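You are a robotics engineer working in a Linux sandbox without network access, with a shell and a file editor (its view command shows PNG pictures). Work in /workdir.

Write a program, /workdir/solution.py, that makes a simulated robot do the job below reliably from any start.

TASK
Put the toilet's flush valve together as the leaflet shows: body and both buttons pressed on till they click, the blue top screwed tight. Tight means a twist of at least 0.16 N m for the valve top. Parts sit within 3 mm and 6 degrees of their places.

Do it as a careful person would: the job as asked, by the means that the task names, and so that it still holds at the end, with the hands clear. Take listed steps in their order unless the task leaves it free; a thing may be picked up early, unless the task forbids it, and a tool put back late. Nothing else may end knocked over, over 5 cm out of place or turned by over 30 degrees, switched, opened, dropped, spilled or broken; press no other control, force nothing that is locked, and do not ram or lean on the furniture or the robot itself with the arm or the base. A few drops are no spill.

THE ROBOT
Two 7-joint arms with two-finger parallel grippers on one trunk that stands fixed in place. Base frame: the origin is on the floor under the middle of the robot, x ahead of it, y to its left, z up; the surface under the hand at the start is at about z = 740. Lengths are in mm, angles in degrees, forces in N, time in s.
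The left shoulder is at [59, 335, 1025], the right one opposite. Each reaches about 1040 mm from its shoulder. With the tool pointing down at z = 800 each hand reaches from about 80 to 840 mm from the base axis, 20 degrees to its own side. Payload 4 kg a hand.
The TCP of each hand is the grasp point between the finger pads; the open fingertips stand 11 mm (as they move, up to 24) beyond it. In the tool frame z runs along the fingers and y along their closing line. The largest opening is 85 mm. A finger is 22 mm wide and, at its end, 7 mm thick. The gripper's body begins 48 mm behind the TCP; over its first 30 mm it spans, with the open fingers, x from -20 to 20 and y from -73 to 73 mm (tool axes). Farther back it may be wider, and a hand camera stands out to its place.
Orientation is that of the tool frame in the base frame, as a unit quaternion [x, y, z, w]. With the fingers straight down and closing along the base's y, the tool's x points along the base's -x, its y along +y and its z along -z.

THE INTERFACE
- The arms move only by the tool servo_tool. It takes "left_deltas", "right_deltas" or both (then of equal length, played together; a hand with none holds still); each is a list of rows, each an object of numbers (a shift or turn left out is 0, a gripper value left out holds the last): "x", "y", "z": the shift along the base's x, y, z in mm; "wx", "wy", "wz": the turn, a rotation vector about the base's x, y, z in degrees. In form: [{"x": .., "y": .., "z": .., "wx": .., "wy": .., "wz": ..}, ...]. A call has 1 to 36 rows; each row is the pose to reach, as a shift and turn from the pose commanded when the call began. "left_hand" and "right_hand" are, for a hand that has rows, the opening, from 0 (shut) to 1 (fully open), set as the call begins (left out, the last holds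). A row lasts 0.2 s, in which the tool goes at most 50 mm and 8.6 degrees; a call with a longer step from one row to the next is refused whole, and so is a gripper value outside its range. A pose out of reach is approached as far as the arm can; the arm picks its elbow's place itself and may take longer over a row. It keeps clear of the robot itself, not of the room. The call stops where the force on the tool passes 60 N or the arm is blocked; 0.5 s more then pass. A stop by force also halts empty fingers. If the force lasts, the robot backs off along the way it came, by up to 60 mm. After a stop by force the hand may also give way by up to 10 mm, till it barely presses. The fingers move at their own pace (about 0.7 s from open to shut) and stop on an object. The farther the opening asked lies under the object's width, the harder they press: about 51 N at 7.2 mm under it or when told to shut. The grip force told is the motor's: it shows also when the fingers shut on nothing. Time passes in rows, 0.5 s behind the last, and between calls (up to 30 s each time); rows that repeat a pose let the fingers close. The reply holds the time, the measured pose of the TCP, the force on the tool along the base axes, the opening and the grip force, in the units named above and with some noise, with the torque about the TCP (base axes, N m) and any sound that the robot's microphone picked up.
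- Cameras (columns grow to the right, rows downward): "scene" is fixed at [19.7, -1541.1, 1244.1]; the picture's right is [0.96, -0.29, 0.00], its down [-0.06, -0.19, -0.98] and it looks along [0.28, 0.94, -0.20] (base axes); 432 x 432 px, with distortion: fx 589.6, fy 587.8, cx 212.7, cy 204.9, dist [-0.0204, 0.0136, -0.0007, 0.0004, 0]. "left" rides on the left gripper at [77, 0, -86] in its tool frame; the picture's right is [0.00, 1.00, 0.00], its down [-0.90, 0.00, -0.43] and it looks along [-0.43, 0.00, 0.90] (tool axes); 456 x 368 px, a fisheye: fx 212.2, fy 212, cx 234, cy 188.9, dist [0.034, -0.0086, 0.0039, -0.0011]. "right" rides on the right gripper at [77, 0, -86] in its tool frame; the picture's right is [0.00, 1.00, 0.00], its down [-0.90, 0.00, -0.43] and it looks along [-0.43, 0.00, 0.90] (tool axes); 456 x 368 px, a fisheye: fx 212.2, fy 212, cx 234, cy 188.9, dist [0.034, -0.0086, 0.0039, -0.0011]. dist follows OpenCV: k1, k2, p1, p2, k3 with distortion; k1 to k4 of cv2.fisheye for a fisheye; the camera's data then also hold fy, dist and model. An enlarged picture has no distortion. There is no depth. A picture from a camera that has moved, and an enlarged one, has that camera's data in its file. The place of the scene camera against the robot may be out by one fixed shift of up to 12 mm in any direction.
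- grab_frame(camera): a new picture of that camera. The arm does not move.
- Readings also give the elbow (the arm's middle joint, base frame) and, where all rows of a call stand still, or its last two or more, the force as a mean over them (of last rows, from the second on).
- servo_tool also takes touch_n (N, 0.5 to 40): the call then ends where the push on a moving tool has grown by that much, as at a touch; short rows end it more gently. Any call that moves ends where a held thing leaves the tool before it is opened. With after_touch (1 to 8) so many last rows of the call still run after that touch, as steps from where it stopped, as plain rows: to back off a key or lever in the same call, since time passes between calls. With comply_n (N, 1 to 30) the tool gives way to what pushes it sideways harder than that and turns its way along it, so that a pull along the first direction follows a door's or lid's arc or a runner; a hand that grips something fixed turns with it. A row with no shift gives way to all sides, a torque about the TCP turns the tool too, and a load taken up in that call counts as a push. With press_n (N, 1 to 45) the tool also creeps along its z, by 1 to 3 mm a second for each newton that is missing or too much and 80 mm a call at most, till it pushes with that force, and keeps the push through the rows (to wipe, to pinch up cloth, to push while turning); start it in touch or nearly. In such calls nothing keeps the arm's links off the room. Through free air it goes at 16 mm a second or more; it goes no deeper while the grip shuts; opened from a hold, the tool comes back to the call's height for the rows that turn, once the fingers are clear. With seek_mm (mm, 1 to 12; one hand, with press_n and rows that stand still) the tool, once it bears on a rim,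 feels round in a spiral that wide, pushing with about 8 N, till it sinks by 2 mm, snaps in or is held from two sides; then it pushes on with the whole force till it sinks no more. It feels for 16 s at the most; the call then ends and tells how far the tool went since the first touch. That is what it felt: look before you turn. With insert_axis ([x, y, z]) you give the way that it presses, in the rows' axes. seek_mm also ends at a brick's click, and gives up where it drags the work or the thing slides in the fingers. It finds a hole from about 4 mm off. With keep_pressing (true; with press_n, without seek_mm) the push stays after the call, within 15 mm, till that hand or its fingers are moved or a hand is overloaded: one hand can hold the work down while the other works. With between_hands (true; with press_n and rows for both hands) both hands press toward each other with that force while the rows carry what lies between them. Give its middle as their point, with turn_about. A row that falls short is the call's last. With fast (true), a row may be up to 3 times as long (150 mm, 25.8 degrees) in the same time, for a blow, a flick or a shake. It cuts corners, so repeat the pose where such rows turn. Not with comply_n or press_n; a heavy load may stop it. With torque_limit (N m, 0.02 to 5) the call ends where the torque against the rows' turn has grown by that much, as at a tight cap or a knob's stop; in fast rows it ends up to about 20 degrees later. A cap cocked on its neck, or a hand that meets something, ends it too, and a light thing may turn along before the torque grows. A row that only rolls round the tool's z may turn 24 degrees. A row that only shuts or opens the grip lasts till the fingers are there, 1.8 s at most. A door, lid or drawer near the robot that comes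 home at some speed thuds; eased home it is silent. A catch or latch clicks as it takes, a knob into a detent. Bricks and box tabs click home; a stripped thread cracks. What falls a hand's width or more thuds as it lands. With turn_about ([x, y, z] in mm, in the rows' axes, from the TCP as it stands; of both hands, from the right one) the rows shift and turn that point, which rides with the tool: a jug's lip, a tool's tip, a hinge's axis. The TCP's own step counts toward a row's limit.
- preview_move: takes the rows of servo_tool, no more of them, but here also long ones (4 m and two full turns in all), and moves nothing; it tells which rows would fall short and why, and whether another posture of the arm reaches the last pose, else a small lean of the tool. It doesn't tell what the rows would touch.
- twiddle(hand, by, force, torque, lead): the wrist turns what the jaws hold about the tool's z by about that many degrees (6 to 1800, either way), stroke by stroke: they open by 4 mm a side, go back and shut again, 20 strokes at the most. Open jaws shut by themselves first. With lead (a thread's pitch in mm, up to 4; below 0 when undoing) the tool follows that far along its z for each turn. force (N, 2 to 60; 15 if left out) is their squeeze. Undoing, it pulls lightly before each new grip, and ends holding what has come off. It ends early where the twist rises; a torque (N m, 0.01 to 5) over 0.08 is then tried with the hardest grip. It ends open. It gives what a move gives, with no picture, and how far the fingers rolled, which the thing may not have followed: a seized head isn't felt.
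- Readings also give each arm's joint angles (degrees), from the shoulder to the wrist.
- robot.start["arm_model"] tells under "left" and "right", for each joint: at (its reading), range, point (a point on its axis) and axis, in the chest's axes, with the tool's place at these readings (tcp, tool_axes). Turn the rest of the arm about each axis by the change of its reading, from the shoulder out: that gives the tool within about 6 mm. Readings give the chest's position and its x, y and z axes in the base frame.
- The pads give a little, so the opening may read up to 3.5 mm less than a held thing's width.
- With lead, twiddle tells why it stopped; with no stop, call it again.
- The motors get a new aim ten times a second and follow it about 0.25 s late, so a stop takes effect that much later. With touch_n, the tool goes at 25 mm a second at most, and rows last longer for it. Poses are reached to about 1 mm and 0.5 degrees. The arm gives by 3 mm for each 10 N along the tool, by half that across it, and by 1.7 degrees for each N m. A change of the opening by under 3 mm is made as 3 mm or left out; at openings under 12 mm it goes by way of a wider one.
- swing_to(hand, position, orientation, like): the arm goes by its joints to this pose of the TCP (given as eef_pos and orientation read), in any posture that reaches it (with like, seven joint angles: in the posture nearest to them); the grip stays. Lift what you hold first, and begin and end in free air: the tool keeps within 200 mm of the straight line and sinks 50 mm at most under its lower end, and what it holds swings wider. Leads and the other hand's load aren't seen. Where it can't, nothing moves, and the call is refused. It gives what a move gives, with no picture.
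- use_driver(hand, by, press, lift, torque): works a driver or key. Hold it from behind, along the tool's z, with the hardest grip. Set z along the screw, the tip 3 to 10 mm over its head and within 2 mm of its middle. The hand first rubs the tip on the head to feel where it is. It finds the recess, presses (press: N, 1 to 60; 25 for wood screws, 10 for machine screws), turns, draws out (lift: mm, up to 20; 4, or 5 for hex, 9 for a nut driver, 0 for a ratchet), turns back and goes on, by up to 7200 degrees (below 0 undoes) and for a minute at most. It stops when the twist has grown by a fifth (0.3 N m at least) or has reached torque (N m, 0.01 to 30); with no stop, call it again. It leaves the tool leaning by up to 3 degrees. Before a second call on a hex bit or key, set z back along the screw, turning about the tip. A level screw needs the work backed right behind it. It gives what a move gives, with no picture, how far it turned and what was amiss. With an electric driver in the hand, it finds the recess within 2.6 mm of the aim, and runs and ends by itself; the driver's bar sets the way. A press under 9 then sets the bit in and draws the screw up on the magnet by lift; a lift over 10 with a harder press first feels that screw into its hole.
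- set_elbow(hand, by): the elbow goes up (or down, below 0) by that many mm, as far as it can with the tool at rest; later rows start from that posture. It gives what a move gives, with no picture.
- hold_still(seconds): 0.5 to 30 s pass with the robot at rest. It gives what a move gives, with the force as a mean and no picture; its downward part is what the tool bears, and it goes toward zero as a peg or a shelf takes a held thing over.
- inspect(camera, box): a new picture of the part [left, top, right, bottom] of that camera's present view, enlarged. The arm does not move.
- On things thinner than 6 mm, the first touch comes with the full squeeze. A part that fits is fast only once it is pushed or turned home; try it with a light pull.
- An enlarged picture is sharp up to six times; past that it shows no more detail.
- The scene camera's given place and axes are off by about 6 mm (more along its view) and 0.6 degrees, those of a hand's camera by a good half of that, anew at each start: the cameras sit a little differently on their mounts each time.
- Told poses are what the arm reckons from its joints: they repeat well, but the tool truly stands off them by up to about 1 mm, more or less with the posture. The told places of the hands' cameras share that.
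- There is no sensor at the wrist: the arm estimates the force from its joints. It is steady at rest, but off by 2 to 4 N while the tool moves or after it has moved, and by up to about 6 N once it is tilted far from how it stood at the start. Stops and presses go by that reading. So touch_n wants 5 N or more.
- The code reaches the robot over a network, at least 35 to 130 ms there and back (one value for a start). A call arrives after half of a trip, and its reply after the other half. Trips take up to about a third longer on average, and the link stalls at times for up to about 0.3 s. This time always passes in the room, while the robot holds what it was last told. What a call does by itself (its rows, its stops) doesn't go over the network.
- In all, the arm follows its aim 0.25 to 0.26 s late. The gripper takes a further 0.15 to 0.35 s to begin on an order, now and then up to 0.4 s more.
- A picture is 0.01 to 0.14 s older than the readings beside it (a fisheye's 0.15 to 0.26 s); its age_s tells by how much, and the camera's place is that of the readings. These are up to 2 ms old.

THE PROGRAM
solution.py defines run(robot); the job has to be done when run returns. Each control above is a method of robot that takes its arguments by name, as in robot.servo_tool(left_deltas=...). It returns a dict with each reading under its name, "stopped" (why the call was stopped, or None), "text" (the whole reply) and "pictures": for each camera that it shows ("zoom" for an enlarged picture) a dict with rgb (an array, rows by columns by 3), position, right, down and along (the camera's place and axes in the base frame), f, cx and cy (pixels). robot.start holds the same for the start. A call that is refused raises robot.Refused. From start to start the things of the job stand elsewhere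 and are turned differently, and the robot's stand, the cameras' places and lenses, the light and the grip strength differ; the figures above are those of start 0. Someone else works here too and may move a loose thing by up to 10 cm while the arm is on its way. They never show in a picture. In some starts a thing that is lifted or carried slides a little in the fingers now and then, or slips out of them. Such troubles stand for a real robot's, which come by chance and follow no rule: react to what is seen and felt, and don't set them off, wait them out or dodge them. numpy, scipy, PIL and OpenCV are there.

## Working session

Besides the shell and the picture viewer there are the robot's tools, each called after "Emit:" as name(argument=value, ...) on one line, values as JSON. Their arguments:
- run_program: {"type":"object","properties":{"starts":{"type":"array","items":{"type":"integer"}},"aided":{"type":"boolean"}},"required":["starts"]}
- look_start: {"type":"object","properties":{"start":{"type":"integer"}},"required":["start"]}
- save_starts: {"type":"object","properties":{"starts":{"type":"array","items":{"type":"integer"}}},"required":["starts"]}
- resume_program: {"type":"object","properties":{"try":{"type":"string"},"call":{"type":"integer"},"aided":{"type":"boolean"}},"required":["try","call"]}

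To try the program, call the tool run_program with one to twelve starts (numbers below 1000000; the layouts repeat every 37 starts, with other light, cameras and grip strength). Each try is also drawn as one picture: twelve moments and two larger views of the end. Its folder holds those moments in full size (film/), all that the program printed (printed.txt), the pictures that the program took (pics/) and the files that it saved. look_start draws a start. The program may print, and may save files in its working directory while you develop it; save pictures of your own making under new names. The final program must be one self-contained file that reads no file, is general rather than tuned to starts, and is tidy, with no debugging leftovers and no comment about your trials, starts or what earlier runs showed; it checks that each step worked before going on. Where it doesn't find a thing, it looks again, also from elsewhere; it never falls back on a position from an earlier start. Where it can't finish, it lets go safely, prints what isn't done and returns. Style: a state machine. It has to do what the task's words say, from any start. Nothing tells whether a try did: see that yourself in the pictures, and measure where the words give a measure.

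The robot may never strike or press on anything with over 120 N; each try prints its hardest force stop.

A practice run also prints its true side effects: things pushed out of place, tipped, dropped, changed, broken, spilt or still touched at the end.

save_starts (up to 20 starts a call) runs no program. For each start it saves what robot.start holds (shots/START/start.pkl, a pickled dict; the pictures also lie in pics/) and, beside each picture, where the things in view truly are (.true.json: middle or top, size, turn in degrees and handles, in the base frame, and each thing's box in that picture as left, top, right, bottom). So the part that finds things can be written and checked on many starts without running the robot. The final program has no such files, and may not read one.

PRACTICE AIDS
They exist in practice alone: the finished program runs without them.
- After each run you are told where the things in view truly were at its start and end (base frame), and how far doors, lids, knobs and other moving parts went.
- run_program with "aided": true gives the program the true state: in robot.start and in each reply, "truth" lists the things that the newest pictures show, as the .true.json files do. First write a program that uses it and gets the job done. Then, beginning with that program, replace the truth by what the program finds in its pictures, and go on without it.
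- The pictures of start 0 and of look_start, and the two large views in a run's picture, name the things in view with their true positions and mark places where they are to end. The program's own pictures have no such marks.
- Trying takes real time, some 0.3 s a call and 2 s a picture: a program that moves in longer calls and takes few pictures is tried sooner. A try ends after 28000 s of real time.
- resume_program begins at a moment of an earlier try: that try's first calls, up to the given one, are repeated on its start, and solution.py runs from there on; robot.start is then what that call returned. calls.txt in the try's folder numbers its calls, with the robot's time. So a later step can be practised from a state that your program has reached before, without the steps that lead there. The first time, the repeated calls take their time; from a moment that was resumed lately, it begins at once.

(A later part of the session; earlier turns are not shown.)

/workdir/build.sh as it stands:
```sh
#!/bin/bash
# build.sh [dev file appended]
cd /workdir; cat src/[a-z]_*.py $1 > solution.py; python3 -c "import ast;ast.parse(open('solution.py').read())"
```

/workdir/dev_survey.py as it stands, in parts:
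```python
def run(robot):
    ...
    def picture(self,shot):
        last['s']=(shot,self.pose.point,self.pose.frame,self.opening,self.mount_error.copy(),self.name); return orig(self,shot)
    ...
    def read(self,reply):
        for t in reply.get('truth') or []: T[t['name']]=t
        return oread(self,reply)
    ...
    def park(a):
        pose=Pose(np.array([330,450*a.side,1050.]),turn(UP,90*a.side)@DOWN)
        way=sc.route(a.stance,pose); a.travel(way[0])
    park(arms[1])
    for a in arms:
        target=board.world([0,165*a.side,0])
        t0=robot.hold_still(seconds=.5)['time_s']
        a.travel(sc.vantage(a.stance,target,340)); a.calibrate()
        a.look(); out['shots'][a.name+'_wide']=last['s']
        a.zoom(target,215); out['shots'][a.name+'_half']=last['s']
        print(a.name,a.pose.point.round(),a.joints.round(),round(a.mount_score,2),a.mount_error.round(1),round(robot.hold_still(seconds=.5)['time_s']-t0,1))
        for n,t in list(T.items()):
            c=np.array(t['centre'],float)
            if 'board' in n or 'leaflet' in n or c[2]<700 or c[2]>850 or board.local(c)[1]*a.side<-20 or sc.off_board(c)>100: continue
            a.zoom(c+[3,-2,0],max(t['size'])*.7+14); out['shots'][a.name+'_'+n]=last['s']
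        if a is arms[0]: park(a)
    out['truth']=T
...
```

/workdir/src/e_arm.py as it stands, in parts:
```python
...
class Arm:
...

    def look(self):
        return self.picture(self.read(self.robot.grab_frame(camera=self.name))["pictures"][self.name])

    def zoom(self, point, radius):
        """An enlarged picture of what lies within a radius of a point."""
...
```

Emit:
run_program(starts=[37,39,41,42,44,46,49,50,52,53,55,56], aided=true)

```text
start 37: the program crashed; ended at 14 s after 7 calls; force stops 0; side effects: none; picture: runs/013_start37/film.png
truly, at the start (base frame, mm): valve outlet middle [441.0, 35.0, 784.0], turned -133.0 degrees; outlet washer middle [373.0, 171.0, 759.0], turned -87.0 degrees; lift tube middle [554.0, 60.0, 790.0], turned -158.0 degrees; ring float middle [398.0, 268.0, 765.0], turned -87.0 degrees; valve body middle [491.0, 191.0, 777.0], turned -53.0 degrees; valve top middle [326.0, 56.0, 762.0], turned -106.0 degrees; large flush button middle [497.0, -178.0, 756.0], turned -57.0 degrees; small flush button middle [584.0, -150.0, 756.0], turned 166.0 degrees; flush valve board middle [450.0, 55.0, 752.0], turned -87.0 degrees; flush valve leaflet middle [774.0, -104.0, 873.0], turned -86.0 degrees
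truly, at the end (base frame, mm): valve outlet middle [441.0, 35.0, 784.0], turned -133.0 degrees; outlet washer middle [373.0, 171.0, 759.0], turned -87.0 degrees; lift tube middle [554.0, 60.0, 790.0], turned -158.0 degrees; ring float middle [398.0, 268.0, 765.0], turned -87.0 degrees; valve body middle [491.0, 191.0, 777.0], turned -53.0 degrees; valve top middle [326.0, 56.0, 762.0], turned -106.0 degrees; large flush button middle [497.0, -178.0, 756.0], turned -57.0 degrees; small flush button middle [584.0, -150.0, 756.0], turned 166.0 degrees; flush valve board middle [450.0, 55.0, 752.0], turned -87.0 degrees
Traceback (most recent call last):
  File "solution.py", line 1072, in run
    a.travel(sc.vantage(a.stance,target,340)); a.calibrate()
                                               ~~~~~~~~~~~^^
  File "solution.py", line 828, in calibrate
    score, shift = find_pads(self.zoom(self.pose.world([0, 0, 5]), 45), self.pose, self.opening)
                             ~~~~~~~~~^^^^^^^^^^^^^^^^^^^^^^^^^^^^^^^^
  File "solution.py", line 823, in zoom
    return self.picture(self.read(self.robot.inspect(camera=self.name, box=box))["pictures"]["zoom"])
                        ~~~~~~~~~^^^^^^^^^^^^^^^^^^^^^^^^^^^^^^^^^^^^^^^^^^^^^^^
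  File "solution.py", line 1062, in read
    return oread(self,reply)
  File "solution.py", line 751, in read
    point, orientation, force, joints, self.opening = (
    ^^^^^^^^^^^^^^^^^^^^^^^^^^^^^^^^^^^^^^^^^^^^^^^
  File "solution.py", line 752, in <genexpr>
    reply[f"{self.name}_{key}"] for key in ("eef_pos", "orientation", "wrist_force", "joint angles", "opening"))
    ~~~~~^^^^^^^^^^^^^^^^^^^^^^
KeyError: 'left_eef_pos'

start 39: the program crashed; ended at 12 s after 7 calls; force stops 0; side effects: none; picture: runs/013_start39/film.png
truly, at the start (base frame, mm): valve outlet middle [554.0, -70.0, 784.0], turned -82.0 degrees; outlet washer middle [486.0, 35.0, 759.0], turned -93.0 degrees; lift tube middle [608.0, -184.0, 790.0], turned 125.0 degrees; ring float middle [521.0, 129.0, 765.0], turned -93.0 degrees; valve body middle [524.0, -286.0, 777.0], turned -39.0 degrees; valve top middle [428.0, -77.0, 762.0], turned 8.0 degrees; large flush button middle [432.0, 14.0, 756.0], turned 135.0 degrees; small flush button middle [645.0, -37.0, 756.0], turned -136.0 degrees; flush valve board middle [549.0, -88.0, 752.0], turned -93.0 degrees
truly, at the end (base frame, mm): valve outlet middle [554.0, -70.0, 784.0], turned -82.0 degrees; outlet washer middle [486.0, 35.0, 759.0], turned -93.0 degrees; lift tube middle [608.0, -184.0, 790.0], turned 125.0 degrees; ring float middle [521.0, 129.0, 765.0], turned -93.0 degrees; valve body middle [524.0, -286.0, 777.0], turned -39.0 degrees; valve top middle [428.0, -77.0, 762.0], turned 8.0 degrees; large flush button middle [432.0, 14.0, 756.0], turned 135.0 degrees; small flush button middle [645.0, -37.0, 756.0], turned -136.0 degrees; flush valve board middle [549.0, -88.0, 752.0], turned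 -93.0 degrees; flush valve leaflet middle [866.0, -182.0, 873.0], turned -100.0 degrees
Traceback (most recent call last):
  File "solution.py", line 1072, in run
    a.travel(sc.vantage(a.stance,target,340)); a.calibrate()
                                               ~~~~~~~~~~~^^
  File "solution.py", line 828, in calibrate
    score, shift = find_pads(self.zoom(self.pose.world([0, 0, 5]), 45), self.pose, self.opening)
                             ~~~~~~~~~^^^^^^^^^^^^^^^^^^^^^^^^^^^^^^^^
  File "solution.py", line 823, in zoom
    return self.picture(self.read(self.robot.inspect(camera=self.name, box=box))["pictures"]["zoom"])
                        ~~~~~~~~~^^^^^^^^^^^^^^^^^^^^^^^^^^^^^^^^^^^^^^^^^^^^^^^
  File "solution.py", line 1062, in read
    return oread(self,reply)
  File "solution.py", line 751, in read
    point, orientation, force, joints, self.opening = (
    ^^^^^^^^^^^^^^^^^^^^^^^^^^^^^^^^^^^^^^^^^^^^^^^
  File "solution.py", line 752, in <genexpr>
    reply[f"{self.name}_{key}"] for key in ("eef_pos", "orientation", "wrist_force", "joint angles", "opening"))
    ~~~~~^^^^^^^^^^^^^^^^^^^^^^
KeyError: 'left_eef_pos'

start 41: the program crashed; ended at 14 s after 7 calls; force stops 0; side effects: none; picture: runs/013_start41/film.png
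truly, at the start (base frame, mm): valve outlet middle [440.0, 135.0, 784.0], turned 147.0 degrees; outlet washer middle [389.0, 237.0, 759.0], turned -91.0 degrees; lift tube middle [558.0, 227.0, 790.0], turned 139.0 degrees; ring float middle [421.0, 332.0, 765.0], turned -91.0 degrees; valve body middle [580.0, 59.0, 777.0], turned 40.0 degrees; valve top middle [539.0, -116.0, 762.0], turned 149.0 degrees; large flush button middle [298.0, -117.0, 754.0], turned -19.0 degrees; small flush button middle [298.0, 132.0, 749.0], turned -87.0 degrees; flush valve board middle [456.0, 116.0, 752.0], turned -91.0 degrees; flush valve leaflet middle [785.0, -37.0, 873.0], turned -82.0 degrees
truly, at the end (base frame, mm): valve outlet middle [440.0, 135.0, 784.0], turned 147.0 degrees; outlet washer middle [389.0, 237.0, 759.0], turned -91.0 degrees; lift tube middle [558.0, 227.0, 790.0], turned 139.0 degrees; ring float middle [421.0, 332.0, 765.0], turned -91.0 degrees; valve body middle [580.0, 59.0, 777.0], turned 40.0 degrees; valve top middle [539.0, -116.0, 762.0], turned 149.0 degrees; large flush button middle [298.0, -117.0, 754.0], turned -19.0 degrees; small flush button middle [298.0, 132.0, 749.0], turned -87.0 degrees; flush valve board middle [456.0, 116.0, 752.0], turned -91.0 degrees
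Traceback (most recent call last):
  File "solution.py", line 1072, in run
    a.travel(sc.vantage(a.stance,target,340)); a.calibrate()
                                               ~~~~~~~~~~~^^
  File "solution.py", line 828, in calibrate
    score, shift = find_pads(self.zoom(self.pose.world([0, 0, 5]), 45), self.pose, self.opening)
                             ~~~~~~~~~^^^^^^^^^^^^^^^^^^^^^^^^^^^^^^^^
  File "solution.py", line 823, in zoom
    return self.picture(self.read(self.robot.inspect(camera=self.name, box=box))["pictures"]["zoom"])
                        ~~~~~~~~~^^^^^^^^^^^^^^^^^^^^^^^^^^^^^^^^^^^^^^^^^^^^^^^
  File "solution.py", line 1062, in read
    return oread(self,reply)
  File "solution.py", line 751, in read
    point, orientation, force, joints, self.opening = (
    ^^^^^^^^^^^^^^^^^^^^^^^^^^^^^^^^^^^^^^^^^^^^^^^
  File "solution.py", line 752, in <genexpr>
    reply[f"{self.name}_{key}"] for key in ("eef_pos", "orientation", "wrist_force", "joint angles", "opening"))
    ~~~~~^^^^^^^^^^^^^^^^^^^^^^
KeyError: 'left_eef_pos'

start 42: the program crashed; ended at 12 s after 7 calls; force stops 0; side effects: none; picture: runs/013_start42/film.png
truly, at the start (base frame, mm): valve outlet middle [497.0, -41.0, 784.0], turned -32.0 degrees; outlet washer middle [449.0, 64.0, 759.0], turned -93.0 degrees; lift tube middle [602.0, -2.0, 790.0], turned -54.0 degrees; ring float middle [483.0, 158.0, 765.0], turned -93.0 degrees; valve body middle [616.0, -290.0, 777.0], turned 52.0 degrees; valve top middle [357.0, -175.0, 762.0], turned 115.0 degrees; large flush button middle [377.0, -300.0, 756.0], turned 36.0 degrees; small flush button middle [565.0, -154.0, 756.0], turned -74.0 degrees; flush valve board middle [513.0, -59.0, 752.0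], turned -93.0 degrees
truly, at the end (base frame, mm): valve outlet middle [497.0, -41.0, 784.0], turned -32.0 degrees; outlet washer middle [449.0, 64.0, 759.0], turned -93.0 degrees; lift tube middle [602.0, -2.0, 790.0], turned -54.0 degrees; ring float middle [483.0, 158.0, 765.0], turned -93.0 degrees; valve body middle [616.0, -290.0, 777.0], turned 52.0 degrees; valve top middle [357.0, -175.0, 762.0], turned 115.0 degrees; large flush button middle [377.0, -300.0, 756.0], turned 36.0 degrees; small flush button middle [565.0, -154.0, 756.0], turned -74.0 degrees; flush valve board middle [513.0, -59.0, 752.0], turned -93.0 degrees
Traceback (most recent call last):
  File "solution.py", line 1072, in run
    a.travel(sc.vantage(a.stance,target,340)); a.calibrate()
                                               ~~~~~~~~~~~^^
  File "solution.py", line 828, in calibrate
    score, shift = find_pads(self.zoom(self.pose.world([0, 0, 5]), 45), self.pose, self.opening)
                             ~~~~~~~~~^^^^^^^^^^^^^^^^^^^^^^^^^^^^^^^^
  File "solution.py", line 823, in zoom
    return self.picture(self.read(self.robot.inspect(camera=self.name, box=box))["pictures"]["zoom"])
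                        ~~~~~~~~~^^^^^^^^^^^^^^^^^^^^^^^^^^^^^^^^^^^^^^^^^^^^^^^
  File "solution.py", line 1062, in read
    return oread(self,reply)
  File "solution.py", line 751, in read
    point, orientation, force, joints, self.opening = (
    ^^^^^^^^^^^^^^^^^^^^^^^^^^^^^^^^^^^^^^^^^^^^^^^
  File "solution.py", line 752, in <genexpr>
    reply[f"{self.name}_{key}"] for key in ("eef_pos", "orientation", "wrist_force", "joint angles", "opening"))
    ~~~~~^^^^^^^^^^^^^^^^^^^^^^
KeyError: 'left_eef_pos'

start 44: the program crashed; ended at 15 s after 7 calls; force stops 0; side effects: none; picture: runs/013_start44/film.png
truly, at the start (base frame, mm): valve outlet middle [592.0, 73.0, 784.0], turned -147.0 degrees; outlet washer middle [485.0, 165.0, 759.0], turned -90.0 degrees; lift tube middle [422.0, -14.0, 790.0], turned -88.0 degrees; ring float middle [515.0, 260.0, 765.0], turned -90.0 degrees; valve body middle [658.0, -127.0, 777.0], turned -152.0 degrees; valve top middle [536.0, -210.0, 762.0], turned -158.0 degrees; large flush button middle [553.0, 182.0, 757.0], turned 71.0 degrees; small flush button middle [395.0, -188.0, 749.0], turned -90.0 degrees; flush valve board middle [555.0, 45.0, 752.0], turned -90.0 degrees
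truly, at the end (base frame, mm): valve outlet middle [592.0, 73.0, 784.0], turned -147.0 degrees; outlet washer middle [485.0, 165.0, 759.0], turned -90.0 degrees; lift tube middle [422.0, -14.0, 790.0], turned -88.0 degrees; ring float middle [515.0, 260.0, 765.0], turned -90.0 degrees; valve body middle [658.0, -127.0, 777.0], turned -152.0 degrees; valve top middle [536.0, -210.0, 762.0], turned -158.0 degrees; large flush button middle [553.0, 182.0, 757.0], turned 71.0 degrees; small flush button middle [395.0, -188.0, 749.0], turned -90.0 degrees; flush valve board middle [555.0, 45.0, 752.0], turned -90.0 degrees
Traceback (most recent call last):
  File "solution.py", line 1072, in run
    a.travel(sc.vantage(a.stance,target,340)); a.calibrate()
                                               ~~~~~~~~~~~^^
  File "solution.py", line 828, in calibrate
    score, shift = find_pads(self.zoom(self.pose.world([0, 0, 5]), 45), self.pose, self.opening)
                             ~~~~~~~~~^^^^^^^^^^^^^^^^^^^^^^^^^^^^^^^^
  File "solution.py", line 823, in zoom
    return self.picture(self.read(self.robot.inspect(camera=self.name, box=box))["pictures"]["zoom"])
                        ~~~~~~~~~^^^^^^^^^^^^^^^^^^^^^^^^^^^^^^^^^^^^^^^^^^^^^^^
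  File "solution.py", line 1062, in read
    return oread(self,reply)
  File "solution.py", line 751, in read
    point, orientation, force, joints, self.opening = (
    ^^^^^^^^^^^^^^^^^^^^^^^^^^^^^^^^^^^^^^^^^^^^^^^
  File "solution.py", line 752, in <genexpr>
    reply[f"{self.name}_{key}"] for key in ("eef_pos", "orientation", "wrist_force", "joint angles", "opening"))
    ~~~~~^^^^^^^^^^^^^^^^^^^^^^
KeyError: 'left_eef_pos'

start 46: the program crashed; ended at 14 s after 7 calls; force stops 0; side effects: none; picture: runs/013_start46/film.png
truly, at the start (base frame, mm): valve outlet middle [593.0, -66.0, 784.0], turned 93.0 degrees; outlet washer middle [485.0, 115.0, 759.0], turned -90.0 degrees; lift tube middle [571.0, 74.0, 790.0], turned -4.0 degrees; ring float middle [515.0, 210.0, 765.0], turned -90.0 degrees; valve body middle [475.0, -5.0, 777.0], turned -126.0 degrees; valve top middle [542.0, -157.0, 762.0], turned -78.0 degrees; large flush button middle [384.0, -65.0, 749.0], turned 101.0 degrees; small flush button middle [452.0, -326.0, 749.0], turned -105.0 degrees; flush valve board middle [555.0, -5.0, 752.0], turned -90.0 degrees
truly, at the end (base frame, mm): valve outlet middle [593.0, -66.0, 784.0], turned 93.0 degrees; outlet washer middle [485.0, 115.0, 759.0], turned -90.0 degrees; lift tube middle [571.0, 74.0, 790.0], turned -4.0 degrees; ring float middle [515.0, 210.0, 765.0], turned -90.0 degrees; valve body middle [475.0, -5.0, 777.0], turned -126.0 degrees; valve top middle [542.0, -157.0, 762.0], turned -78.0 degrees; large flush button middle [384.0, -65.0, 749.0], turned 101.0 degrees; small flush button middle [452.0, -326.0, 749.0], turned -105.0 degrees; flush valve board middle [555.0, -5.0, 752.0], turned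 -90.0 degrees
Traceback (most recent call last):
  File "solution.py", line 1072, in run
    a.travel(sc.vantage(a.stance,target,340)); a.calibrate()
                                               ~~~~~~~~~~~^^
  File "solution.py", line 828, in calibrate
    score, shift = find_pads(self.zoom(self.pose.world([0, 0, 5]), 45), self.pose, self.opening)
                             ~~~~~~~~~^^^^^^^^^^^^^^^^^^^^^^^^^^^^^^^^
  File "solution.py", line 823, in zoom
    return self.picture(self.read(self.robot.inspect(camera=self.name, box=box))["pictures"]["zoom"])
                        ~~~~~~~~~^^^^^^^^^^^^^^^^^^^^^^^^^^^^^^^^^^^^^^^^^^^^^^^
  File "solution.py", line 1062, in read
    return oread(self,reply)
  File "solution.py", line 751, in read
    point, orientation, force, joints, self.opening = (
    ^^^^^^^^^^^^^^^^^^^^^^^^^^^^^^^^^^^^^^^^^^^^^^^
  File "solution.py", line 752, in <genexpr>
    reply[f"{self.name}_{key}"] for key in ("eef_pos", "orientation", "wrist_force", "joint angles", "opening"))
    ~~~~~^^^^^^^^^^^^^^^^^^^^^^
KeyError: 'left_eef_pos'

start 49: the program crashed; ended at 14 s after 7 calls; force stops 0; side effects: none; picture: runs/013_start49/film.png
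truly, at the start (base frame, mm): valve outlet middle [427.0, 51.0, 784.0], turned -26.0 degrees; outlet washer middle [320.0, 145.0, 759.0], turned -87.0 degrees; lift tube middle [584.0, -42.0, 781.0], turned 165.0 degrees; ring float middle [346.0, 241.0, 765.0], turned -87.0 degrees; valve body middle [478.0, -221.0, 777.0], turned -2.0 degrees; valve top middle [285.0, -222.0, 762.0], turned 128.0 degrees; large flush button middle [339.0, 3.0, 756.0], turned 111.0 degrees; small flush button middle [384.0, 161.0, 757.0], turned 133.0 degrees; flush valve leaflet middle [685.0, -89.0, 873.0], turned -91.0 degrees; flush valve board middle [396.0, 28.0, 752.0], turned -87.0 degrees
truly, at the end (base frame, mm): valve outlet middle [427.0, 51.0, 784.0], turned -26.0 degrees; outlet washer middle [320.0, 145.0, 759.0], turned -87.0 degrees; lift tube middle [584.0, -42.0, 781.0], turned 165.0 degrees; ring float middle [346.0, 241.0, 765.0], turned -87.0 degrees; valve body middle [478.0, -221.0, 777.0], turned -2.0 degrees; valve top middle [285.0, -222.0, 762.0], turned 128.0 degrees; large flush button middle [339.0, 3.0, 756.0], turned 111.0 degrees; small flush button middle [384.0, 161.0, 757.0], turned 133.0 degrees; flush valve board middle [396.0, 28.0, 752.0], turned -87.0 degrees
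Traceback (most recent call last):
  File "solution.py", line 1072, in run
    a.travel(sc.vantage(a.stance,target,340)); a.calibrate()
                                               ~~~~~~~~~~~^^
  File "solution.py", line 828, in calibrate
    score, shift = find_pads(self.zoom(self.pose.world([0, 0, 5]), 45), self.pose, self.opening)
                             ~~~~~~~~~^^^^^^^^^^^^^^^^^^^^^^^^^^^^^^^^
  File "solution.py", line 823, in zoom
    return self.picture(self.read(self.robot.inspect(camera=self.name, box=box))["pictures"]["zoom"])
                        ~~~~~~~~~^^^^^^^^^^^^^^^^^^^^^^^^^^^^^^^^^^^^^^^^^^^^^^^
  File "solution.py", line 1062, in read
    return oread(self,reply)
  File "solution.py", line 751, in read
    point, orientation, force, joints, self.opening = (
    ^^^^^^^^^^^^^^^^^^^^^^^^^^^^^^^^^^^^^^^^^^^^^^^
  File "solution.py", line 752, in <genexpr>
    reply[f"{self.name}_{key}"] for key in ("eef_pos", "orientation", "wrist_force", "joint angles", "opening"))
    ~~~~~^^^^^^^^^^^^^^^^^^^^^^
KeyError: 'left_eef_pos'

start 50: the program crashed; ended at 13 s after 7 calls; force stops 0; side effects: none; picture: runs/013_start50/film.png
truly, at the start (base frame, mm): valve outlet middle [509.0, -71.0, 784.0], turned -113.0 degrees; outlet washer middle [444.0, 63.0, 759.0], turned -91.0 degrees; lift tube middle [374.0, -106.0, 790.0], turned -113.0 degrees; ring float middle [476.0, 157.0, 765.0], turned -91.0 degrees; valve body middle [540.0, -222.0, 777.0], turned 143.0 degrees; valve top middle [641.0, 1.0, 762.0], turned 102.0 degrees; large flush button middle [357.0, -13.0, 753.0], turned -84.0 degrees; small flush button middle [618.0, -253.0, 756.0], turned -106.0 degrees; flush valve board middle [511.0, -59.0,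 752.0], turned -91.0 degrees; flush valve leaflet middle [812.0, -155.0, 873.0], turned -84.0 degrees
truly, at the end (base frame, mm): valve outlet middle [509.0, -71.0, 784.0], turned -113.0 degrees; outlet washer middle [444.0, 63.0, 759.0], turned -91.0 degrees; lift tube middle [374.0, -106.0, 790.0], turned -113.0 degrees; ring float middle [476.0, 157.0, 765.0], turned -91.0 degrees; valve body middle [540.0, -222.0, 777.0], turned 143.0 degrees; valve top middle [641.0, 1.0, 762.0], turned 102.0 degrees; large flush button middle [357.0, -13.0, 753.0], turned -84.0 degrees; small flush button middle [618.0, -253.0, 756.0], turned -106.0 degrees; flush valve board middle [511.0, -59.0, 752.0], turned -91.0 degrees; flush valve leaflet middle [812.0, -155.0, 873.0], turned -84.0 degrees
Traceback (most recent call last):
  File "solution.py", line 1072, in run
    a.travel(sc.vantage(a.stance,target,340)); a.calibrate()
                                               ~~~~~~~~~~~^^
  File "solution.py", line 828, in calibrate
    score, shift = find_pads(self.zoom(self.pose.world([0, 0, 5]), 45), self.pose, self.opening)
                             ~~~~~~~~~^^^^^^^^^^^^^^^^^^^^^^^^^^^^^^^^
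  File "solution.py", line 823, in zoom
    return self.picture(self.read(self.robot.inspect(camera=self.name, box=box))["pictures"]["zoom"])
                        ~~~~~~~~~^^^^^^^^^^^^^^^^^^^^^^^^^^^^^^^^^^^^^^^^^^^^^^^
  File "solution.py", line 1062, in read
    return oread(self,reply)
  File "solution.py", line 751, in read
    point, orientation, force, joints, self.opening = (
    ^^^^^^^^^^^^^^^^^^^^^^^^^^^^^^^^^^^^^^^^^^^^^^^
  File "solution.py", line 752, in <genexpr>
    reply[f"{self.name}_{key}"] for key in ("eef_pos", "orientation", "wrist_force", "joint angles", "opening"))
    ~~~~~^^^^^^^^^^^^^^^^^^^^^^
KeyError: 'left_eef_pos'

start 52: the program crashed; ended at 14 s after 7 calls; force stops 0; side effects: none; picture: runs/013_start52/film.png
truly, at the start (base frame, mm): valve outlet middle [450.0, -32.0, 784.0], turned 102.0 degrees; outlet washer middle [400.0, 94.0, 759.0], turned -91.0 degrees; lift tube middle [290.0, -23.0, 782.0], turned -71.0 degrees; ring float middle [433.0, 189.0, 765.0], turned -91.0 degrees; valve body middle [566.0, 79.0, 777.0], turned -114.0 degrees; valve top middle [351.0, -232.0, 762.0], turned 5.0 degrees; large flush button middle [558.0, -97.0, 756.0], turned 100.0 degrees; small flush button middle [368.0, 30.0, 756.0], turned -144.0 degrees; flush valve leaflet middle [750.0, -134.0, 873.0], turned -91.0 degrees; flush valve board middle [468.0, -27.0, 752.0], turned -91.0 degrees
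truly, at the end (base frame, mm): valve outlet middle [450.0, -32.0, 784.0], turned 102.0 degrees; outlet washer middle [400.0, 94.0, 759.0], turned -91.0 degrees; lift tube middle [290.0, -23.0, 782.0], turned -71.0 degrees; ring float middle [433.0, 189.0, 765.0], turned -91.0 degrees; valve body middle [566.0, 79.0, 777.0], turned -114.0 degrees; valve top middle [351.0, -232.0, 762.0], turned 5.0 degrees; large flush button middle [558.0, -97.0, 756.0], turned 100.0 degrees; small flush button middle [368.0, 30.0, 756.0], turned -144.0 degrees; flush valve board middle [468.0, -27.0, 752.0], turned -91.0 degrees; flush valve leaflet middle [750.0, -134.0, 873.0], turned -91.0 degrees
Traceback (most recent call last):
  File "solution.py", line 1072, in run
    a.travel(sc.vantage(a.stance,target,340)); a.calibrate()
                                               ~~~~~~~~~~~^^
  File "solution.py", line 828, in calibrate
    score, shift = find_pads(self.zoom(self.pose.world([0, 0, 5]), 45), self.pose, self.opening)
                             ~~~~~~~~~^^^^^^^^^^^^^^^^^^^^^^^^^^^^^^^^
  File "solution.py", line 823, in zoom
    return self.picture(self.read(self.robot.inspect(camera=self.name, box=box))["pictures"]["zoom"])
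                        ~~~~~~~~~^^^^^^^^^^^^^^^^^^^^^^^^^^^^^^^^^^^^^^^^^^^^^^^
  File "solution.py", line 1062, in read
    return oread(self,reply)
  File "solution.py", line 751, in read
    point, orientation, force, joints, self.opening = (
    ^^^^^^^^^^^^^^^^^^^^^^^^^^^^^^^^^^^^^^^^^^^^^^^
  File "solution.py", line 752, in <genexpr>
    reply[f"{self.name}_{key}"] for key in ("eef_pos", "orientation", "wrist_force", "joint angles", "opening"))
    ~~~~~^^^^^^^^^^^^^^^^^^^^^^
KeyError: 'left_eef_pos'

start 53: the program crashed; ended at 14 s after 7 calls; force stops 0; side effects: none; picture: runs/013_start53/film.png
truly, at the start (base frame, mm): valve outlet middle [642.0, 45.0, 784.0], turned 37.0 degrees; outlet washer middle [536.0, 53.0, 759.0], turned -43.0 degrees; lift tube middle [621.0, -63.0, 790.0], turned -122.0 degrees; ring float middle [487.0, 140.0, 765.0], turned -43.0 degrees; valve body middle [725.0, 144.0, 777.0], turned 94.0 degrees; valve top middle [891.0, -190.0, 759.0], turned 76.0 degrees; large flush button middle [644.0, -126.0, 756.0], turned -75.0 degrees; small flush button middle [805.0, 44.0, 756.0], turned 51.0 degrees; flush valve board middle [671.0, 22.0, 752.0], turned -43.0 degrees
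truly, at the end (base frame, mm): valve outlet middle [642.0, 45.0, 784.0], turned 37.0 degrees; outlet washer middle [536.0, 53.0, 759.0], turned -43.0 degrees; lift tube middle [621.0, -63.0, 790.0], turned -122.0 degrees; ring float middle [487.0, 140.0, 765.0], turned -43.0 degrees; valve body middle [725.0, 144.0, 777.0], turned 94.0 degrees; valve top middle [891.0, -190.0, 759.0], turned 76.0 degrees; large flush button middle [644.0, -126.0, 756.0], turned -75.0 degrees; small flush button middle [805.0, 44.0, 756.0], turned 51.0 degrees; flush valve board middle [671.0, 22.0, 752.0], turned -43.0 degrees; flush valve leaflet middle [952.0, 174.0, 873.0], turned -43.0 degrees
Traceback (most recent call last):
  File "solution.py", line 1072, in run
    a.travel(sc.vantage(a.stance,target,340)); a.calibrate()
                                               ~~~~~~~~~~~^^
  File "solution.py", line 828, in calibrate
    score, shift = find_pads(self.zoom(self.pose.world([0, 0, 5]), 45), self.pose, self.opening)
                             ~~~~~~~~~^^^^^^^^^^^^^^^^^^^^^^^^^^^^^^^^
  File "solution.py", line 823, in zoom
    return self.picture(self.read(self.robot.inspect(camera=self.name, box=box))["pictures"]["zoom"])
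                        ~~~~~~~~~^^^^^^^^^^^^^^^^^^^^^^^^^^^^^^^^^^^^^^^^^^^^^^^
  File "solution.py", line 1062, in read
    return oread(self,reply)
  File "solution.py", line 751, in read
    point, orientation, force, joints, self.opening = (
    ^^^^^^^^^^^^^^^^^^^^^^^^^^^^^^^^^^^^^^^^^^^^^^^
  File "solution.py", line 752, in <genexpr>
    reply[f"{self.name}_{key}"] for key in ("eef_pos", "orientation", "wrist_force", "joint angles", "opening"))
    ~~~~~^^^^^^^^^^^^^^^^^^^^^^
KeyError: 'left_eef_pos'

start 55: the program crashed; ended at 14 s after 7 calls; force stops 0; side effects: none; picture: runs/013_start55/film.png
truly, at the start (base frame, mm): valve outlet middle [674.0, 7.0, 784.0], turned 99.0 degrees; outlet washer middle [692.0, 179.0, 759.0], turned -135.0 degrees; lift tube middle [806.0, -7.0, 790.0], turned 71.0 degrees; ring float middle [781.0, 225.0, 765.0], turned -135.0 degrees; valve body middle [508.0, 60.0, 777.0], turned -109.0 degrees; valve top middle [528.0, -133.0, 762.0], turned -71.0 degrees; large flush button middle [596.0, -191.0, 756.0], turned -80.0 degrees; small flush button middle [607.0, 105.0, 756.0], turned -173.0 degrees; flush valve leaflet middle [788.0, -314.0, 873.0], turned -146.0 degrees; flush valve board middle [657.0, 44.0, 752.0], turned -135.0 degrees
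truly, at the end (base frame, mm): valve outlet middle [674.0, 7.0, 784.0], turned 99.0 degrees; outlet washer middle [692.0, 179.0, 759.0], turned -135.0 degrees; lift tube middle [806.0, -7.0, 790.0], turned 71.0 degrees; ring float middle [781.0, 225.0, 765.0], turned -135.0 degrees; valve body middle [508.0, 60.0, 777.0], turned -109.0 degrees; valve top middle [528.0, -133.0, 762.0], turned -71.0 degrees; large flush button middle [596.0, -191.0, 756.0], turned -80.0 degrees; small flush button middle [607.0, 105.0, 756.0], turned -173.0 degrees; flush valve board middle [657.0, 44.0, 752.0], turned -135.0 degrees
Traceback (most recent call last):
  File "solution.py", line 1072, in run
    a.travel(sc.vantage(a.stance,target,340)); a.calibrate()
                                               ~~~~~~~~~~~^^
  File "solution.py", line 828, in calibrate
    score, shift = find_pads(self.zoom(self.pose.world([0, 0, 5]), 45), self.pose, self.opening)
                             ~~~~~~~~~^^^^^^^^^^^^^^^^^^^^^^^^^^^^^^^^
  File "solution.py", line 823, in zoom
    return self.picture(self.read(self.robot.inspect(camera=self.name, box=box))["pictures"]["zoom"])
                        ~~~~~~~~~^^^^^^^^^^^^^^^^^^^^^^^^^^^^^^^^^^^^^^^^^^^^^^^
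  File "solution.py", line 1062, in read
    return oread(self,reply)
  File "solution.py", line 751, in read
    point, orientation, force, joints, self.opening = (
    ^^^^^^^^^^^^^^^^^^^^^^^^^^^^^^^^^^^^^^^^^^^^^^^
  File "solution.py", line 752, in <genexpr>
    reply[f"{self.name}_{key}"] for key in ("eef_pos", "orientation", "wrist_force", "joint angles", "opening"))
    ~~~~~^^^^^^^^^^^^^^^^^^^^^^
KeyError: 'left_eef_pos'

start 56: the program crashed; ended at 12 s after 7 calls; force stops 0; side effects: none; picture: runs/013_start56/film.png
truly, at the start (base frame, mm): valve outlet middle [419.0, 9.0, 784.0], turned 128.0 degrees; outlet washer middle [373.0, 150.0, 759.0], turned -86.0 degrees; lift tube middle [576.0, 70.0, 790.0], turned 13.0 degrees; ring float middle [397.0, 247.0, 765.0], turned -86.0 degrees; valve body middle [543.0, 168.0, 777.0], turned 175.0 degrees; valve top middle [303.0, -40.0, 761.0], turned 90.0 degrees; large flush button middle [308.0, 81.0, 756.0], turned -150.0 degrees; small flush button middle [435.0, -184.0, 756.0], turned -46.0 degrees; flush valve leaflet middle [787.0, -73.0, 873.0], turned -88.0 degrees; flush valve board middle [451.0, 35.0, 752.0], turned -86.0 degrees
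truly, at the end (base frame, mm): valve outlet middle [419.0, 9.0, 784.0], turned 128.0 degrees; outlet washer middle [373.0, 150.0, 759.0], turned -86.0 degrees; lift tube middle [576.0, 70.0, 790.0], turned 13.0 degrees; ring float middle [397.0, 247.0, 765.0], turned -86.0 degrees; valve body middle [543.0, 168.0, 777.0], turned 175.0 degrees; valve top middle [303.0, -40.0, 761.0], turned 90.0 degrees; large flush button middle [308.0, 81.0, 756.0], turned -150.0 degrees; small flush button middle [435.0, -184.0, 756.0], turned -46.0 degrees; flush valve board middle [451.0, 35.0, 752.0], turned -86.0 degrees
Traceback (most recent call last):
  File "solution.py", line 1072, in run
    a.travel(sc.vantage(a.stance,target,340)); a.calibrate()
                                               ~~~~~~~~~~~^^
  File "solution.py", line 828, in calibrate
    score, shift = find_pads(self.zoom(self.pose.world([0, 0, 5]), 45), self.pose, self.opening)
                             ~~~~~~~~~^^^^^^^^^^^^^^^^^^^^^^^^^^^^^^^^
  File "solution.py", line 823, in zoom
    return self.picture(self.read(self.robot.inspect(camera=self.name, box=box))["pictures"]["zoom"])
                        ~~~~~~~~~^^^^^^^^^^^^^^^^^^^^^^^^^^^^^^^^^^^^^^^^^^^^^^^
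  File "solution.py", line 1062, in read
    return oread(self,reply)
  File "solution.py", line 751, in read
    point, orientation, force, joints, self.opening = (
    ^^^^^^^^^^^^^^^^^^^^^^^^^^^^^^^^^^^^^^^^^^^^^^^
  File "solution.py", line 752, in <genexpr>
    reply[f"{self.name}_{key}"] for key in ("eef_pos", "orientation", "wrist_force", "joint angles", "opening"))
    ~~~~~^^^^^^^^^^^^^^^^^^^^^^
KeyError: 'left_eef_pos'
```

```bash
cd /workdir && python3 - <<'E'
s=open('src/e_arm.py').read()
s=s.replace("""self.picture(self.read(self.robot.inspect(camera=self.name, box=box))["pictures"]["zoom"])""","""self.picture(self.robot.inspect(camera=self.name, box=box)["pictures"]["zoom"])""")
s=s.replace("""    def look(self):
        return self.picture(self.read(self.robot.grab_frame(camera=self.name))["pictures"][self.name])

""","")
open('src/e_arm.py','w').write(s)
s=open('dev_survey.py').read()
s=s.replace("a.look(); out","r=robot.grab_frame(camera=a.name); T.update({t['name']:t for t in r['truth']}); a.picture(r['pictures'][a.name]); out")
open('dev_survey.py','w').write(s)
E
rm -rf runs/013_*; ./build.sh dev_survey.py
```

```text
(no output)
```

Emit:
run_program(starts=[41], aided=true)

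```text
start 41: the program ran to its end; ended at 24 s after 30 calls; force stops 0; side effects: none; picture: runs/014_start41/film.png
truly, at the start (base frame, mm): valve outlet middle [440.0, 135.0, 784.0], turned 147.0 degrees; outlet washer middle [389.0, 237.0, 759.0], turned -91.0 degrees; lift tube middle [558.0, 227.0, 790.0], turned 139.0 degrees; ring float middle [421.0, 332.0, 765.0], turned -91.0 degrees; valve body middle [580.0, 59.0, 777.0], turned 40.0 degrees; valve top middle [539.0, -116.0, 762.0], turned 149.0 degrees; large flush button middle [298.0, -117.0, 754.0], turned -19.0 degrees; small flush button middle [298.0, 132.0, 749.0], turned -87.0 degrees; flush valve board middle [456.0, 116.0, 752.0], turned -91.0 degrees; flush valve leaflet middle [785.0, -37.0, 873.0], turned -82.0 degrees
truly, at the end (base frame, mm): valve outlet middle [440.0, 135.0, 784.0], turned 147.0 degrees; outlet washer middle [389.0, 237.0, 759.0], turned -91.0 degrees; lift tube middle [558.0, 227.0, 790.0], turned 139.0 degrees; ring float middle [421.0, 332.0, 765.0], turned -91.0 degrees; valve body middle [580.0, 59.0, 777.0], turned 40.0 degrees; valve top middle [539.0, -116.0, 762.0], turned 149.0 degrees; large flush button middle [298.0, -117.0, 754.0], turned -19.0 degrees; small flush button middle [298.0, 132.0, 749.0], turned -87.0 degrees; flush valve board middle [456.0, 116.0, 752.0], turned -91.0 degrees; flush valve leaflet middle [785.0, -37.0, 873.0], turned -82.0 degrees
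left [ 457.  316. 1000.] [-38.  24. -57.  97.  21.  71.  66.] 0.9 [-1.2  3.3  1.3] 6.2
right [445. -86. 999.] [ 24.  23. -13.  87.   5.  71.  53.] 0.93 [ 1.  -2.5 -3.7] 5.6
```

Emit:
run_program(starts=[42,44,46,49,50,52,53,55], aided=true)

```text
start 42: the program ran to its end; ended at 24 s after 29 calls; force stops 0; side effects: none; picture: runs/015_start42/film.png
truly, at the start (base frame, mm): valve outlet middle [497.0, -41.0, 784.0], turned -32.0 degrees; outlet washer middle [449.0, 64.0, 759.0], turned -93.0 degrees; lift tube middle [602.0, -2.0, 790.0], turned -54.0 degrees; ring float middle [483.0, 158.0, 765.0], turned -93.0 degrees; valve body middle [616.0, -290.0, 777.0], turned 52.0 degrees; valve top middle [357.0, -175.0, 762.0], turned 115.0 degrees; large flush button middle [377.0, -300.0, 756.0], turned 36.0 degrees; small flush button middle [565.0, -154.0, 756.0], turned -74.0 degrees; flush valve board middle [513.0, -59.0, 752.0], turned -93.0 degrees
truly, at the end (base frame, mm): valve outlet middle [497.0, -41.0, 784.0], turned -32.0 degrees; outlet washer middle [449.0, 64.0, 759.0], turned -93.0 degrees; lift tube middle [602.0, -2.0, 790.0], turned -54.0 degrees; ring float middle [483.0, 158.0, 765.0], turned -93.0 degrees; valve body middle [616.0, -290.0, 777.0], turned 52.0 degrees; valve top middle [357.0, -175.0, 762.0], turned 115.0 degrees; large flush button middle [377.0, -300.0, 756.0], turned 36.0 degrees; small flush button middle [565.0, -154.0, 756.0], turned -74.0 degrees; flush valve board middle [513.0, -59.0, 752.0], turned -93.0 degrees; flush valve leaflet middle [812.0, -231.0, 873.0], turned -87.0 degrees
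left [ 528.  140. 1000.] [18. 29. -6. 76.  3. 75. 80.] 0.96 [-0.6 -0.3 -0. ] 5.6
right [ 500. -261.  999.] [146. -33. 114.  91.  31.  76.  54.] 0.89 [-0.6  0.7  5.2] 5.0

start 44: the program ran to its end; ended at 28 s after 28 calls; force stops 0; side effects: none; picture: runs/015_start44/film.png
truly, at the start (base frame, mm): valve outlet middle [592.0, 73.0, 784.0], turned -147.0 degrees; outlet washer middle [485.0, 165.0, 759.0], turned -90.0 degrees; lift tube middle [422.0, -14.0, 790.0], turned -88.0 degrees; ring float middle [515.0, 260.0, 765.0], turned -90.0 degrees; valve body middle [658.0, -127.0, 777.0], turned -152.0 degrees; valve top middle [536.0, -210.0, 762.0], turned -158.0 degrees; large flush button middle [553.0, 182.0, 757.0], turned 71.0 degrees; small flush button middle [395.0, -188.0, 749.0], turned -90.0 degrees; flush valve board middle [555.0, 45.0, 752.0], turned -90.0 degrees
truly, at the end (base frame, mm): valve outlet middle [592.0, 73.0, 784.0], turned -147.0 degrees; outlet washer middle [485.0, 165.0, 759.0], turned -90.0 degrees; lift tube middle [422.0, -14.0, 790.0], turned -88.0 degrees; ring float middle [515.0, 260.0, 765.0], turned -90.0 degrees; valve body middle [658.0, -127.0, 777.0], turned -152.0 degrees; valve top middle [536.0, -210.0, 762.0], turned -158.0 degrees; large flush button middle [553.0, 182.0, 757.0], turned 71.0 degrees; small flush button middle [395.0, -188.0, 749.0], turned -90.0 degrees; flush valve board middle [555.0, 45.0, 752.0], turned -90.0 degrees; flush valve leaflet middle [878.0, -90.0, 873.0], turned -90.0 degrees
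left [ 551.  246. 1000.] [ 5. 28. -7. 78.  4. 74. 78.] 0.96 [-0.3  1.3 -4.4] 6.8
right [ 549. -156.  999.] [  3.  34. -30.  73.  16.  77.  58.] 0.96 [-0.4 -1.1  6.7] 7.3

start 46: the program ran to its end; ended at 27 s after 29 calls; force stops 0; side effects: none; picture: runs/015_start46/film.png
truly, at the start (base frame, mm): valve outlet middle [593.0, -66.0, 784.0], turned 93.0 degrees; outlet washer middle [485.0, 115.0, 759.0], turned -90.0 degrees; lift tube middle [571.0, 74.0, 790.0], turned -4.0 degrees; ring float middle [515.0, 210.0, 765.0], turned -90.0 degrees; valve body middle [475.0, -5.0, 777.0], turned -126.0 degrees; valve top middle [542.0, -157.0, 762.0], turned -78.0 degrees; large flush button middle [384.0, -65.0, 749.0], turned 101.0 degrees; small flush button middle [452.0, -326.0, 749.0], turned -105.0 degrees; flush valve board middle [555.0, -5.0, 752.0], turned -90.0 degrees
truly, at the end (base frame, mm): valve outlet middle [593.0, -66.0, 784.0], turned 93.0 degrees; outlet washer middle [485.0, 115.0, 759.0], turned -90.0 degrees; lift tube middle [571.0, 74.0, 790.0], turned -4.0 degrees; ring float middle [515.0, 210.0, 765.0], turned -90.0 degrees; valve body middle [475.0, -5.0, 777.0], turned -126.0 degrees; valve top middle [542.0, -157.0, 762.0], turned -78.0 degrees; large flush button middle [384.0, -65.0, 749.0], turned 101.0 degrees; small flush button middle [452.0, -326.0, 749.0], turned -105.0 degrees; flush valve board middle [555.0, -5.0, 752.0], turned -90.0 degrees; flush valve leaflet middle [855.0, -148.0, 873.0], turned -98.0 degrees
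left [ 561.  193. 1000.] [  1.  33. -24.  73.  13.  77.  80.] 0.98 [ 2.4  1.3 -0.5] 6.3
right [ 552. -208. 1000.] [-16.  40. -57.  75.  33.  82.  51.] 0.95 [ 1.8 -0.8 -0.4] 6.0

start 49: the program ran to its end; ended at 25 s after 29 calls; force stops 0; side effects: none; picture: runs/015_start49/film.png
truly, at the start (base frame, mm): valve outlet middle [427.0, 51.0, 784.0], turned -26.0 degrees; outlet washer middle [320.0, 145.0, 759.0], turned -87.0 degrees; lift tube middle [584.0, -42.0, 781.0], turned 165.0 degrees; ring float middle [346.0, 241.0, 765.0], turned -87.0 degrees; valve body middle [478.0, -221.0, 777.0], turned -2.0 degrees; valve top middle [285.0, -222.0, 762.0], turned 128.0 degrees; large flush button middle [339.0, 3.0, 756.0], turned 111.0 degrees; small flush button middle [384.0, 161.0, 757.0], turned 133.0 degrees; flush valve leaflet middle [685.0, -89.0, 873.0], turned -91.0 degrees; flush valve board middle [396.0, 28.0, 752.0], turned -87.0 degrees
truly, at the end (base frame, mm): valve outlet middle [427.0, 51.0, 784.0], turned -26.0 degrees; outlet washer middle [320.0, 145.0, 759.0], turned -87.0 degrees; lift tube middle [584.0, -42.0, 781.0], turned 165.0 degrees; ring float middle [346.0, 241.0, 765.0], turned -87.0 degrees; valve body middle [478.0, -221.0, 777.0], turned -2.0 degrees; valve top middle [285.0, -222.0, 762.0], turned 128.0 degrees; large flush button middle [339.0, 3.0, 756.0], turned 111.0 degrees; small flush button middle [384.0, 161.0, 757.0], turned 133.0 degrees; flush valve board middle [396.0, 28.0, 752.0], turned -87.0 degrees; flush valve leaflet middle [685.0, -89.0, 873.0], turned -91.0 degrees
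left [ 396.  223. 1000.] [-14.  12. -37. 105.   8.  66.  79.] 0.97 [ 1.6  2.6 -5.4] 6.2
right [ 402. -178. 1000.] [-15.  18. -50. 101.  15.  68.  50.] 0.93 [-2.7  6.8  4.6] 5.7

start 50: the program ran to its end; ended at 25 s after 29 calls; force stops 0; side effects: none; picture: runs/015_start50/film.png
truly, at the start (base frame, mm): valve outlet middle [509.0, -71.0, 784.0], turned -113.0 degrees; outlet washer middle [444.0, 63.0, 759.0], turned -91.0 degrees; lift tube middle [374.0, -106.0, 790.0], turned -113.0 degrees; ring float middle [476.0, 157.0, 765.0], turned -91.0 degrees; valve body middle [540.0, -222.0, 777.0], turned 143.0 degrees; valve top middle [641.0, 1.0, 762.0], turned 102.0 degrees; large flush button middle [357.0, -13.0, 753.0], turned -84.0 degrees; small flush button middle [618.0, -253.0, 756.0], turned -106.0 degrees; flush valve board middle [511.0, -59.0, 752.0], turned -91.0 degrees; flush valve leaflet middle [812.0, -155.0, 873.0], turned -84.0 degrees
truly, at the end (base frame, mm): valve outlet middle [509.0, -71.0, 784.0], turned -113.0 degrees; outlet washer middle [444.0, 63.0, 759.0], turned -91.0 degrees; lift tube middle [374.0, -106.0, 790.0], turned -113.0 degrees; ring float middle [476.0, 157.0, 765.0], turned -91.0 degrees; valve body middle [540.0, -222.0, 777.0], turned 143.0 degrees; valve top middle [641.0, 1.0, 762.0], turned 102.0 degrees; large flush button middle [357.0, -13.0, 753.0], turned -84.0 degrees; small flush button middle [618.0, -253.0, 756.0], turned -106.0 degrees; flush valve board middle [511.0, -59.0, 752.0], turned -91.0 degrees; flush valve leaflet middle [812.0, -155.0, 873.0], turned -84.0 degrees
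left [ 518.  137. 1000.] [  8.  30. -25.  78.  13.  75.  72.] 0.94 [-1.6 -0.4  4.6] 6.1
right [ 500. -264.  999.] [-29.  33. -61.  88.  30.  76.  55.] 0.83 [ 4.1  1.6 -2.4] 5.6

start 52: the program ran to its end; ended at 25 s after 30 calls; force stops 0; side effects: none; picture: runs/015_start52/film.png
truly, at the start (base frame, mm): valve outlet middle [450.0, -32.0, 784.0], turned 102.0 degrees; outlet washer middle [400.0, 94.0, 759.0], turned -91.0 degrees; lift tube middle [290.0, -23.0, 782.0], turned -71.0 degrees; ring float middle [433.0, 189.0, 765.0], turned -91.0 degrees; valve body middle [566.0, 79.0, 777.0], turned -114.0 degrees; valve top middle [351.0, -232.0, 762.0], turned 5.0 degrees; large flush button middle [558.0, -97.0, 756.0], turned 100.0 degrees; small flush button middle [368.0, 30.0, 756.0], turned -144.0 degrees; flush valve leaflet middle [750.0, -134.0, 873.0], turned -91.0 degrees; flush valve board middle [468.0, -27.0, 752.0], turned -91.0 degrees
truly, at the end (base frame, mm): valve outlet middle [450.0, -32.0, 784.0], turned 102.0 degrees; outlet washer middle [400.0, 94.0, 759.0], turned -91.0 degrees; lift tube middle [290.0, -23.0, 782.0], turned -71.0 degrees; ring float middle [433.0, 189.0, 765.0], turned -91.0 degrees; valve body middle [566.0, 79.0, 777.0], turned -114.0 degrees; valve top middle [351.0, -232.0, 762.0], turned 5.0 degrees; large flush button middle [558.0, -97.0, 756.0], turned 100.0 degrees; small flush button middle [368.0, 30.0, 756.0], turned -144.0 degrees; flush valve board middle [468.0, -27.0, 752.0], turned -91.0 degrees; flush valve leaflet middle [750.0, -134.0, 873.0], turned -91.0 degrees
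left [ 480.  171. 1000.] [  7.  23. -19.  88.   8.  70.  77.] 0.93 [-0.7  1.6  2.7] 6.0
right [ 464. -230.  999.] [-19.  24. -46.  94.  18.  70.  59.] 0.96 [-0.1  2.9 -2.6] 5.4

start 53: the program ran to its end; ended at 25 s after 28 calls; force stops 0; side effects: none; picture: runs/015_start53/film.png
truly, at the start (base frame, mm): valve outlet middle [642.0, 45.0, 784.0], turned 37.0 degrees; outlet washer middle [536.0, 53.0, 759.0], turned -43.0 degrees; lift tube middle [621.0, -63.0, 790.0], turned -122.0 degrees; ring float middle [487.0, 140.0, 765.0], turned -43.0 degrees; valve body middle [725.0, 144.0, 777.0], turned 94.0 degrees; valve top middle [891.0, -190.0, 759.0], turned 76.0 degrees; large flush button middle [644.0, -126.0, 756.0], turned -75.0 degrees; small flush button middle [805.0, 44.0, 756.0], turned 51.0 degrees; flush valve board middle [671.0, 22.0, 752.0], turned -43.0 degrees
truly, at the end (base frame, mm): valve outlet middle [642.0, 45.0, 784.0], turned 37.0 degrees; outlet washer middle [536.0, 53.0, 759.0], turned -43.0 degrees; lift tube middle [621.0, -63.0, 790.0], turned -122.0 degrees; ring float middle [487.0, 140.0, 765.0], turned -43.0 degrees; valve body middle [725.0, 144.0, 777.0], turned 94.0 degrees; valve top middle [891.0, -190.0, 759.0], turned 76.0 degrees; large flush button middle [644.0, -126.0, 756.0], turned -75.0 degrees; small flush button middle [805.0, 44.0, 756.0], turned 51.0 degrees; flush valve board middle [671.0, 22.0, 752.0], turned -43.0 degrees
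left [555. 172. 999.] [ -1.  35. -34.  72.  19.  78.  73.] 0.94 [-0.3 -1.9  3.8] 5.7
right [ 680. -156. 1000.] [ 10.  53. -20.  34.  16.  95.  84.] 0.94 [-4.2 -1.   4.7] 6.3

start 55: the program ran to its end; ended at 25 s after 30 calls; force stops 0; side effects: none; picture: runs/015_start55/film.png
truly, at the start (base frame, mm): valve outlet middle [674.0, 7.0, 784.0], turned 99.0 degrees; outlet washer middle [692.0, 179.0, 759.0], turned -135.0 degrees; lift tube middle [806.0, -7.0, 790.0], turned 71.0 degrees; ring float middle [781.0, 225.0, 765.0], turned -135.0 degrees; valve body middle [508.0, 60.0, 777.0], turned -109.0 degrees; valve top middle [528.0, -133.0, 762.0], turned -71.0 degrees; large flush button middle [596.0, -191.0, 756.0], turned -80.0 degrees; small flush button middle [607.0, 105.0, 756.0], turned -173.0 degrees; flush valve leaflet middle [788.0, -314.0, 873.0], turned -146.0 degrees; flush valve board middle [657.0, 44.0, 752.0], turned -135.0 degrees
truly, at the end (base frame, mm): valve outlet middle [674.0, 7.0, 784.0], turned 99.0 degrees; outlet washer middle [692.0, 179.0, 759.0], turned -135.0 degrees; lift tube middle [806.0, -7.0, 790.0], turned 71.0 degrees; ring float middle [781.0, 225.0, 765.0], turned -135.0 degrees; valve body middle [508.0, 60.0, 777.0], turned -109.0 degrees; valve top middle [528.0, -133.0, 762.0], turned -71.0 degrees; large flush button middle [596.0, -191.0, 756.0], turned -80.0 degrees; small flush button middle [607.0, 105.0, 756.0], turned -173.0 degrees; flush valve board middle [657.0, 44.0, 752.0], turned -135.0 degrees; flush valve leaflet middle [788.0, -314.0, 873.0], turned -146.0 degrees
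left [ 693.  213. 1000.] [  5.  53. -23.  33.  18.  95.  88.] 0.94 [-2.6 -1.8  2.9] 5.9
right [ 531. -109.  999.] [ -2.  40. -52.  72.  31.  82.  42.] 0.88 [ 1.   3.8 -8.4] 5.8
```

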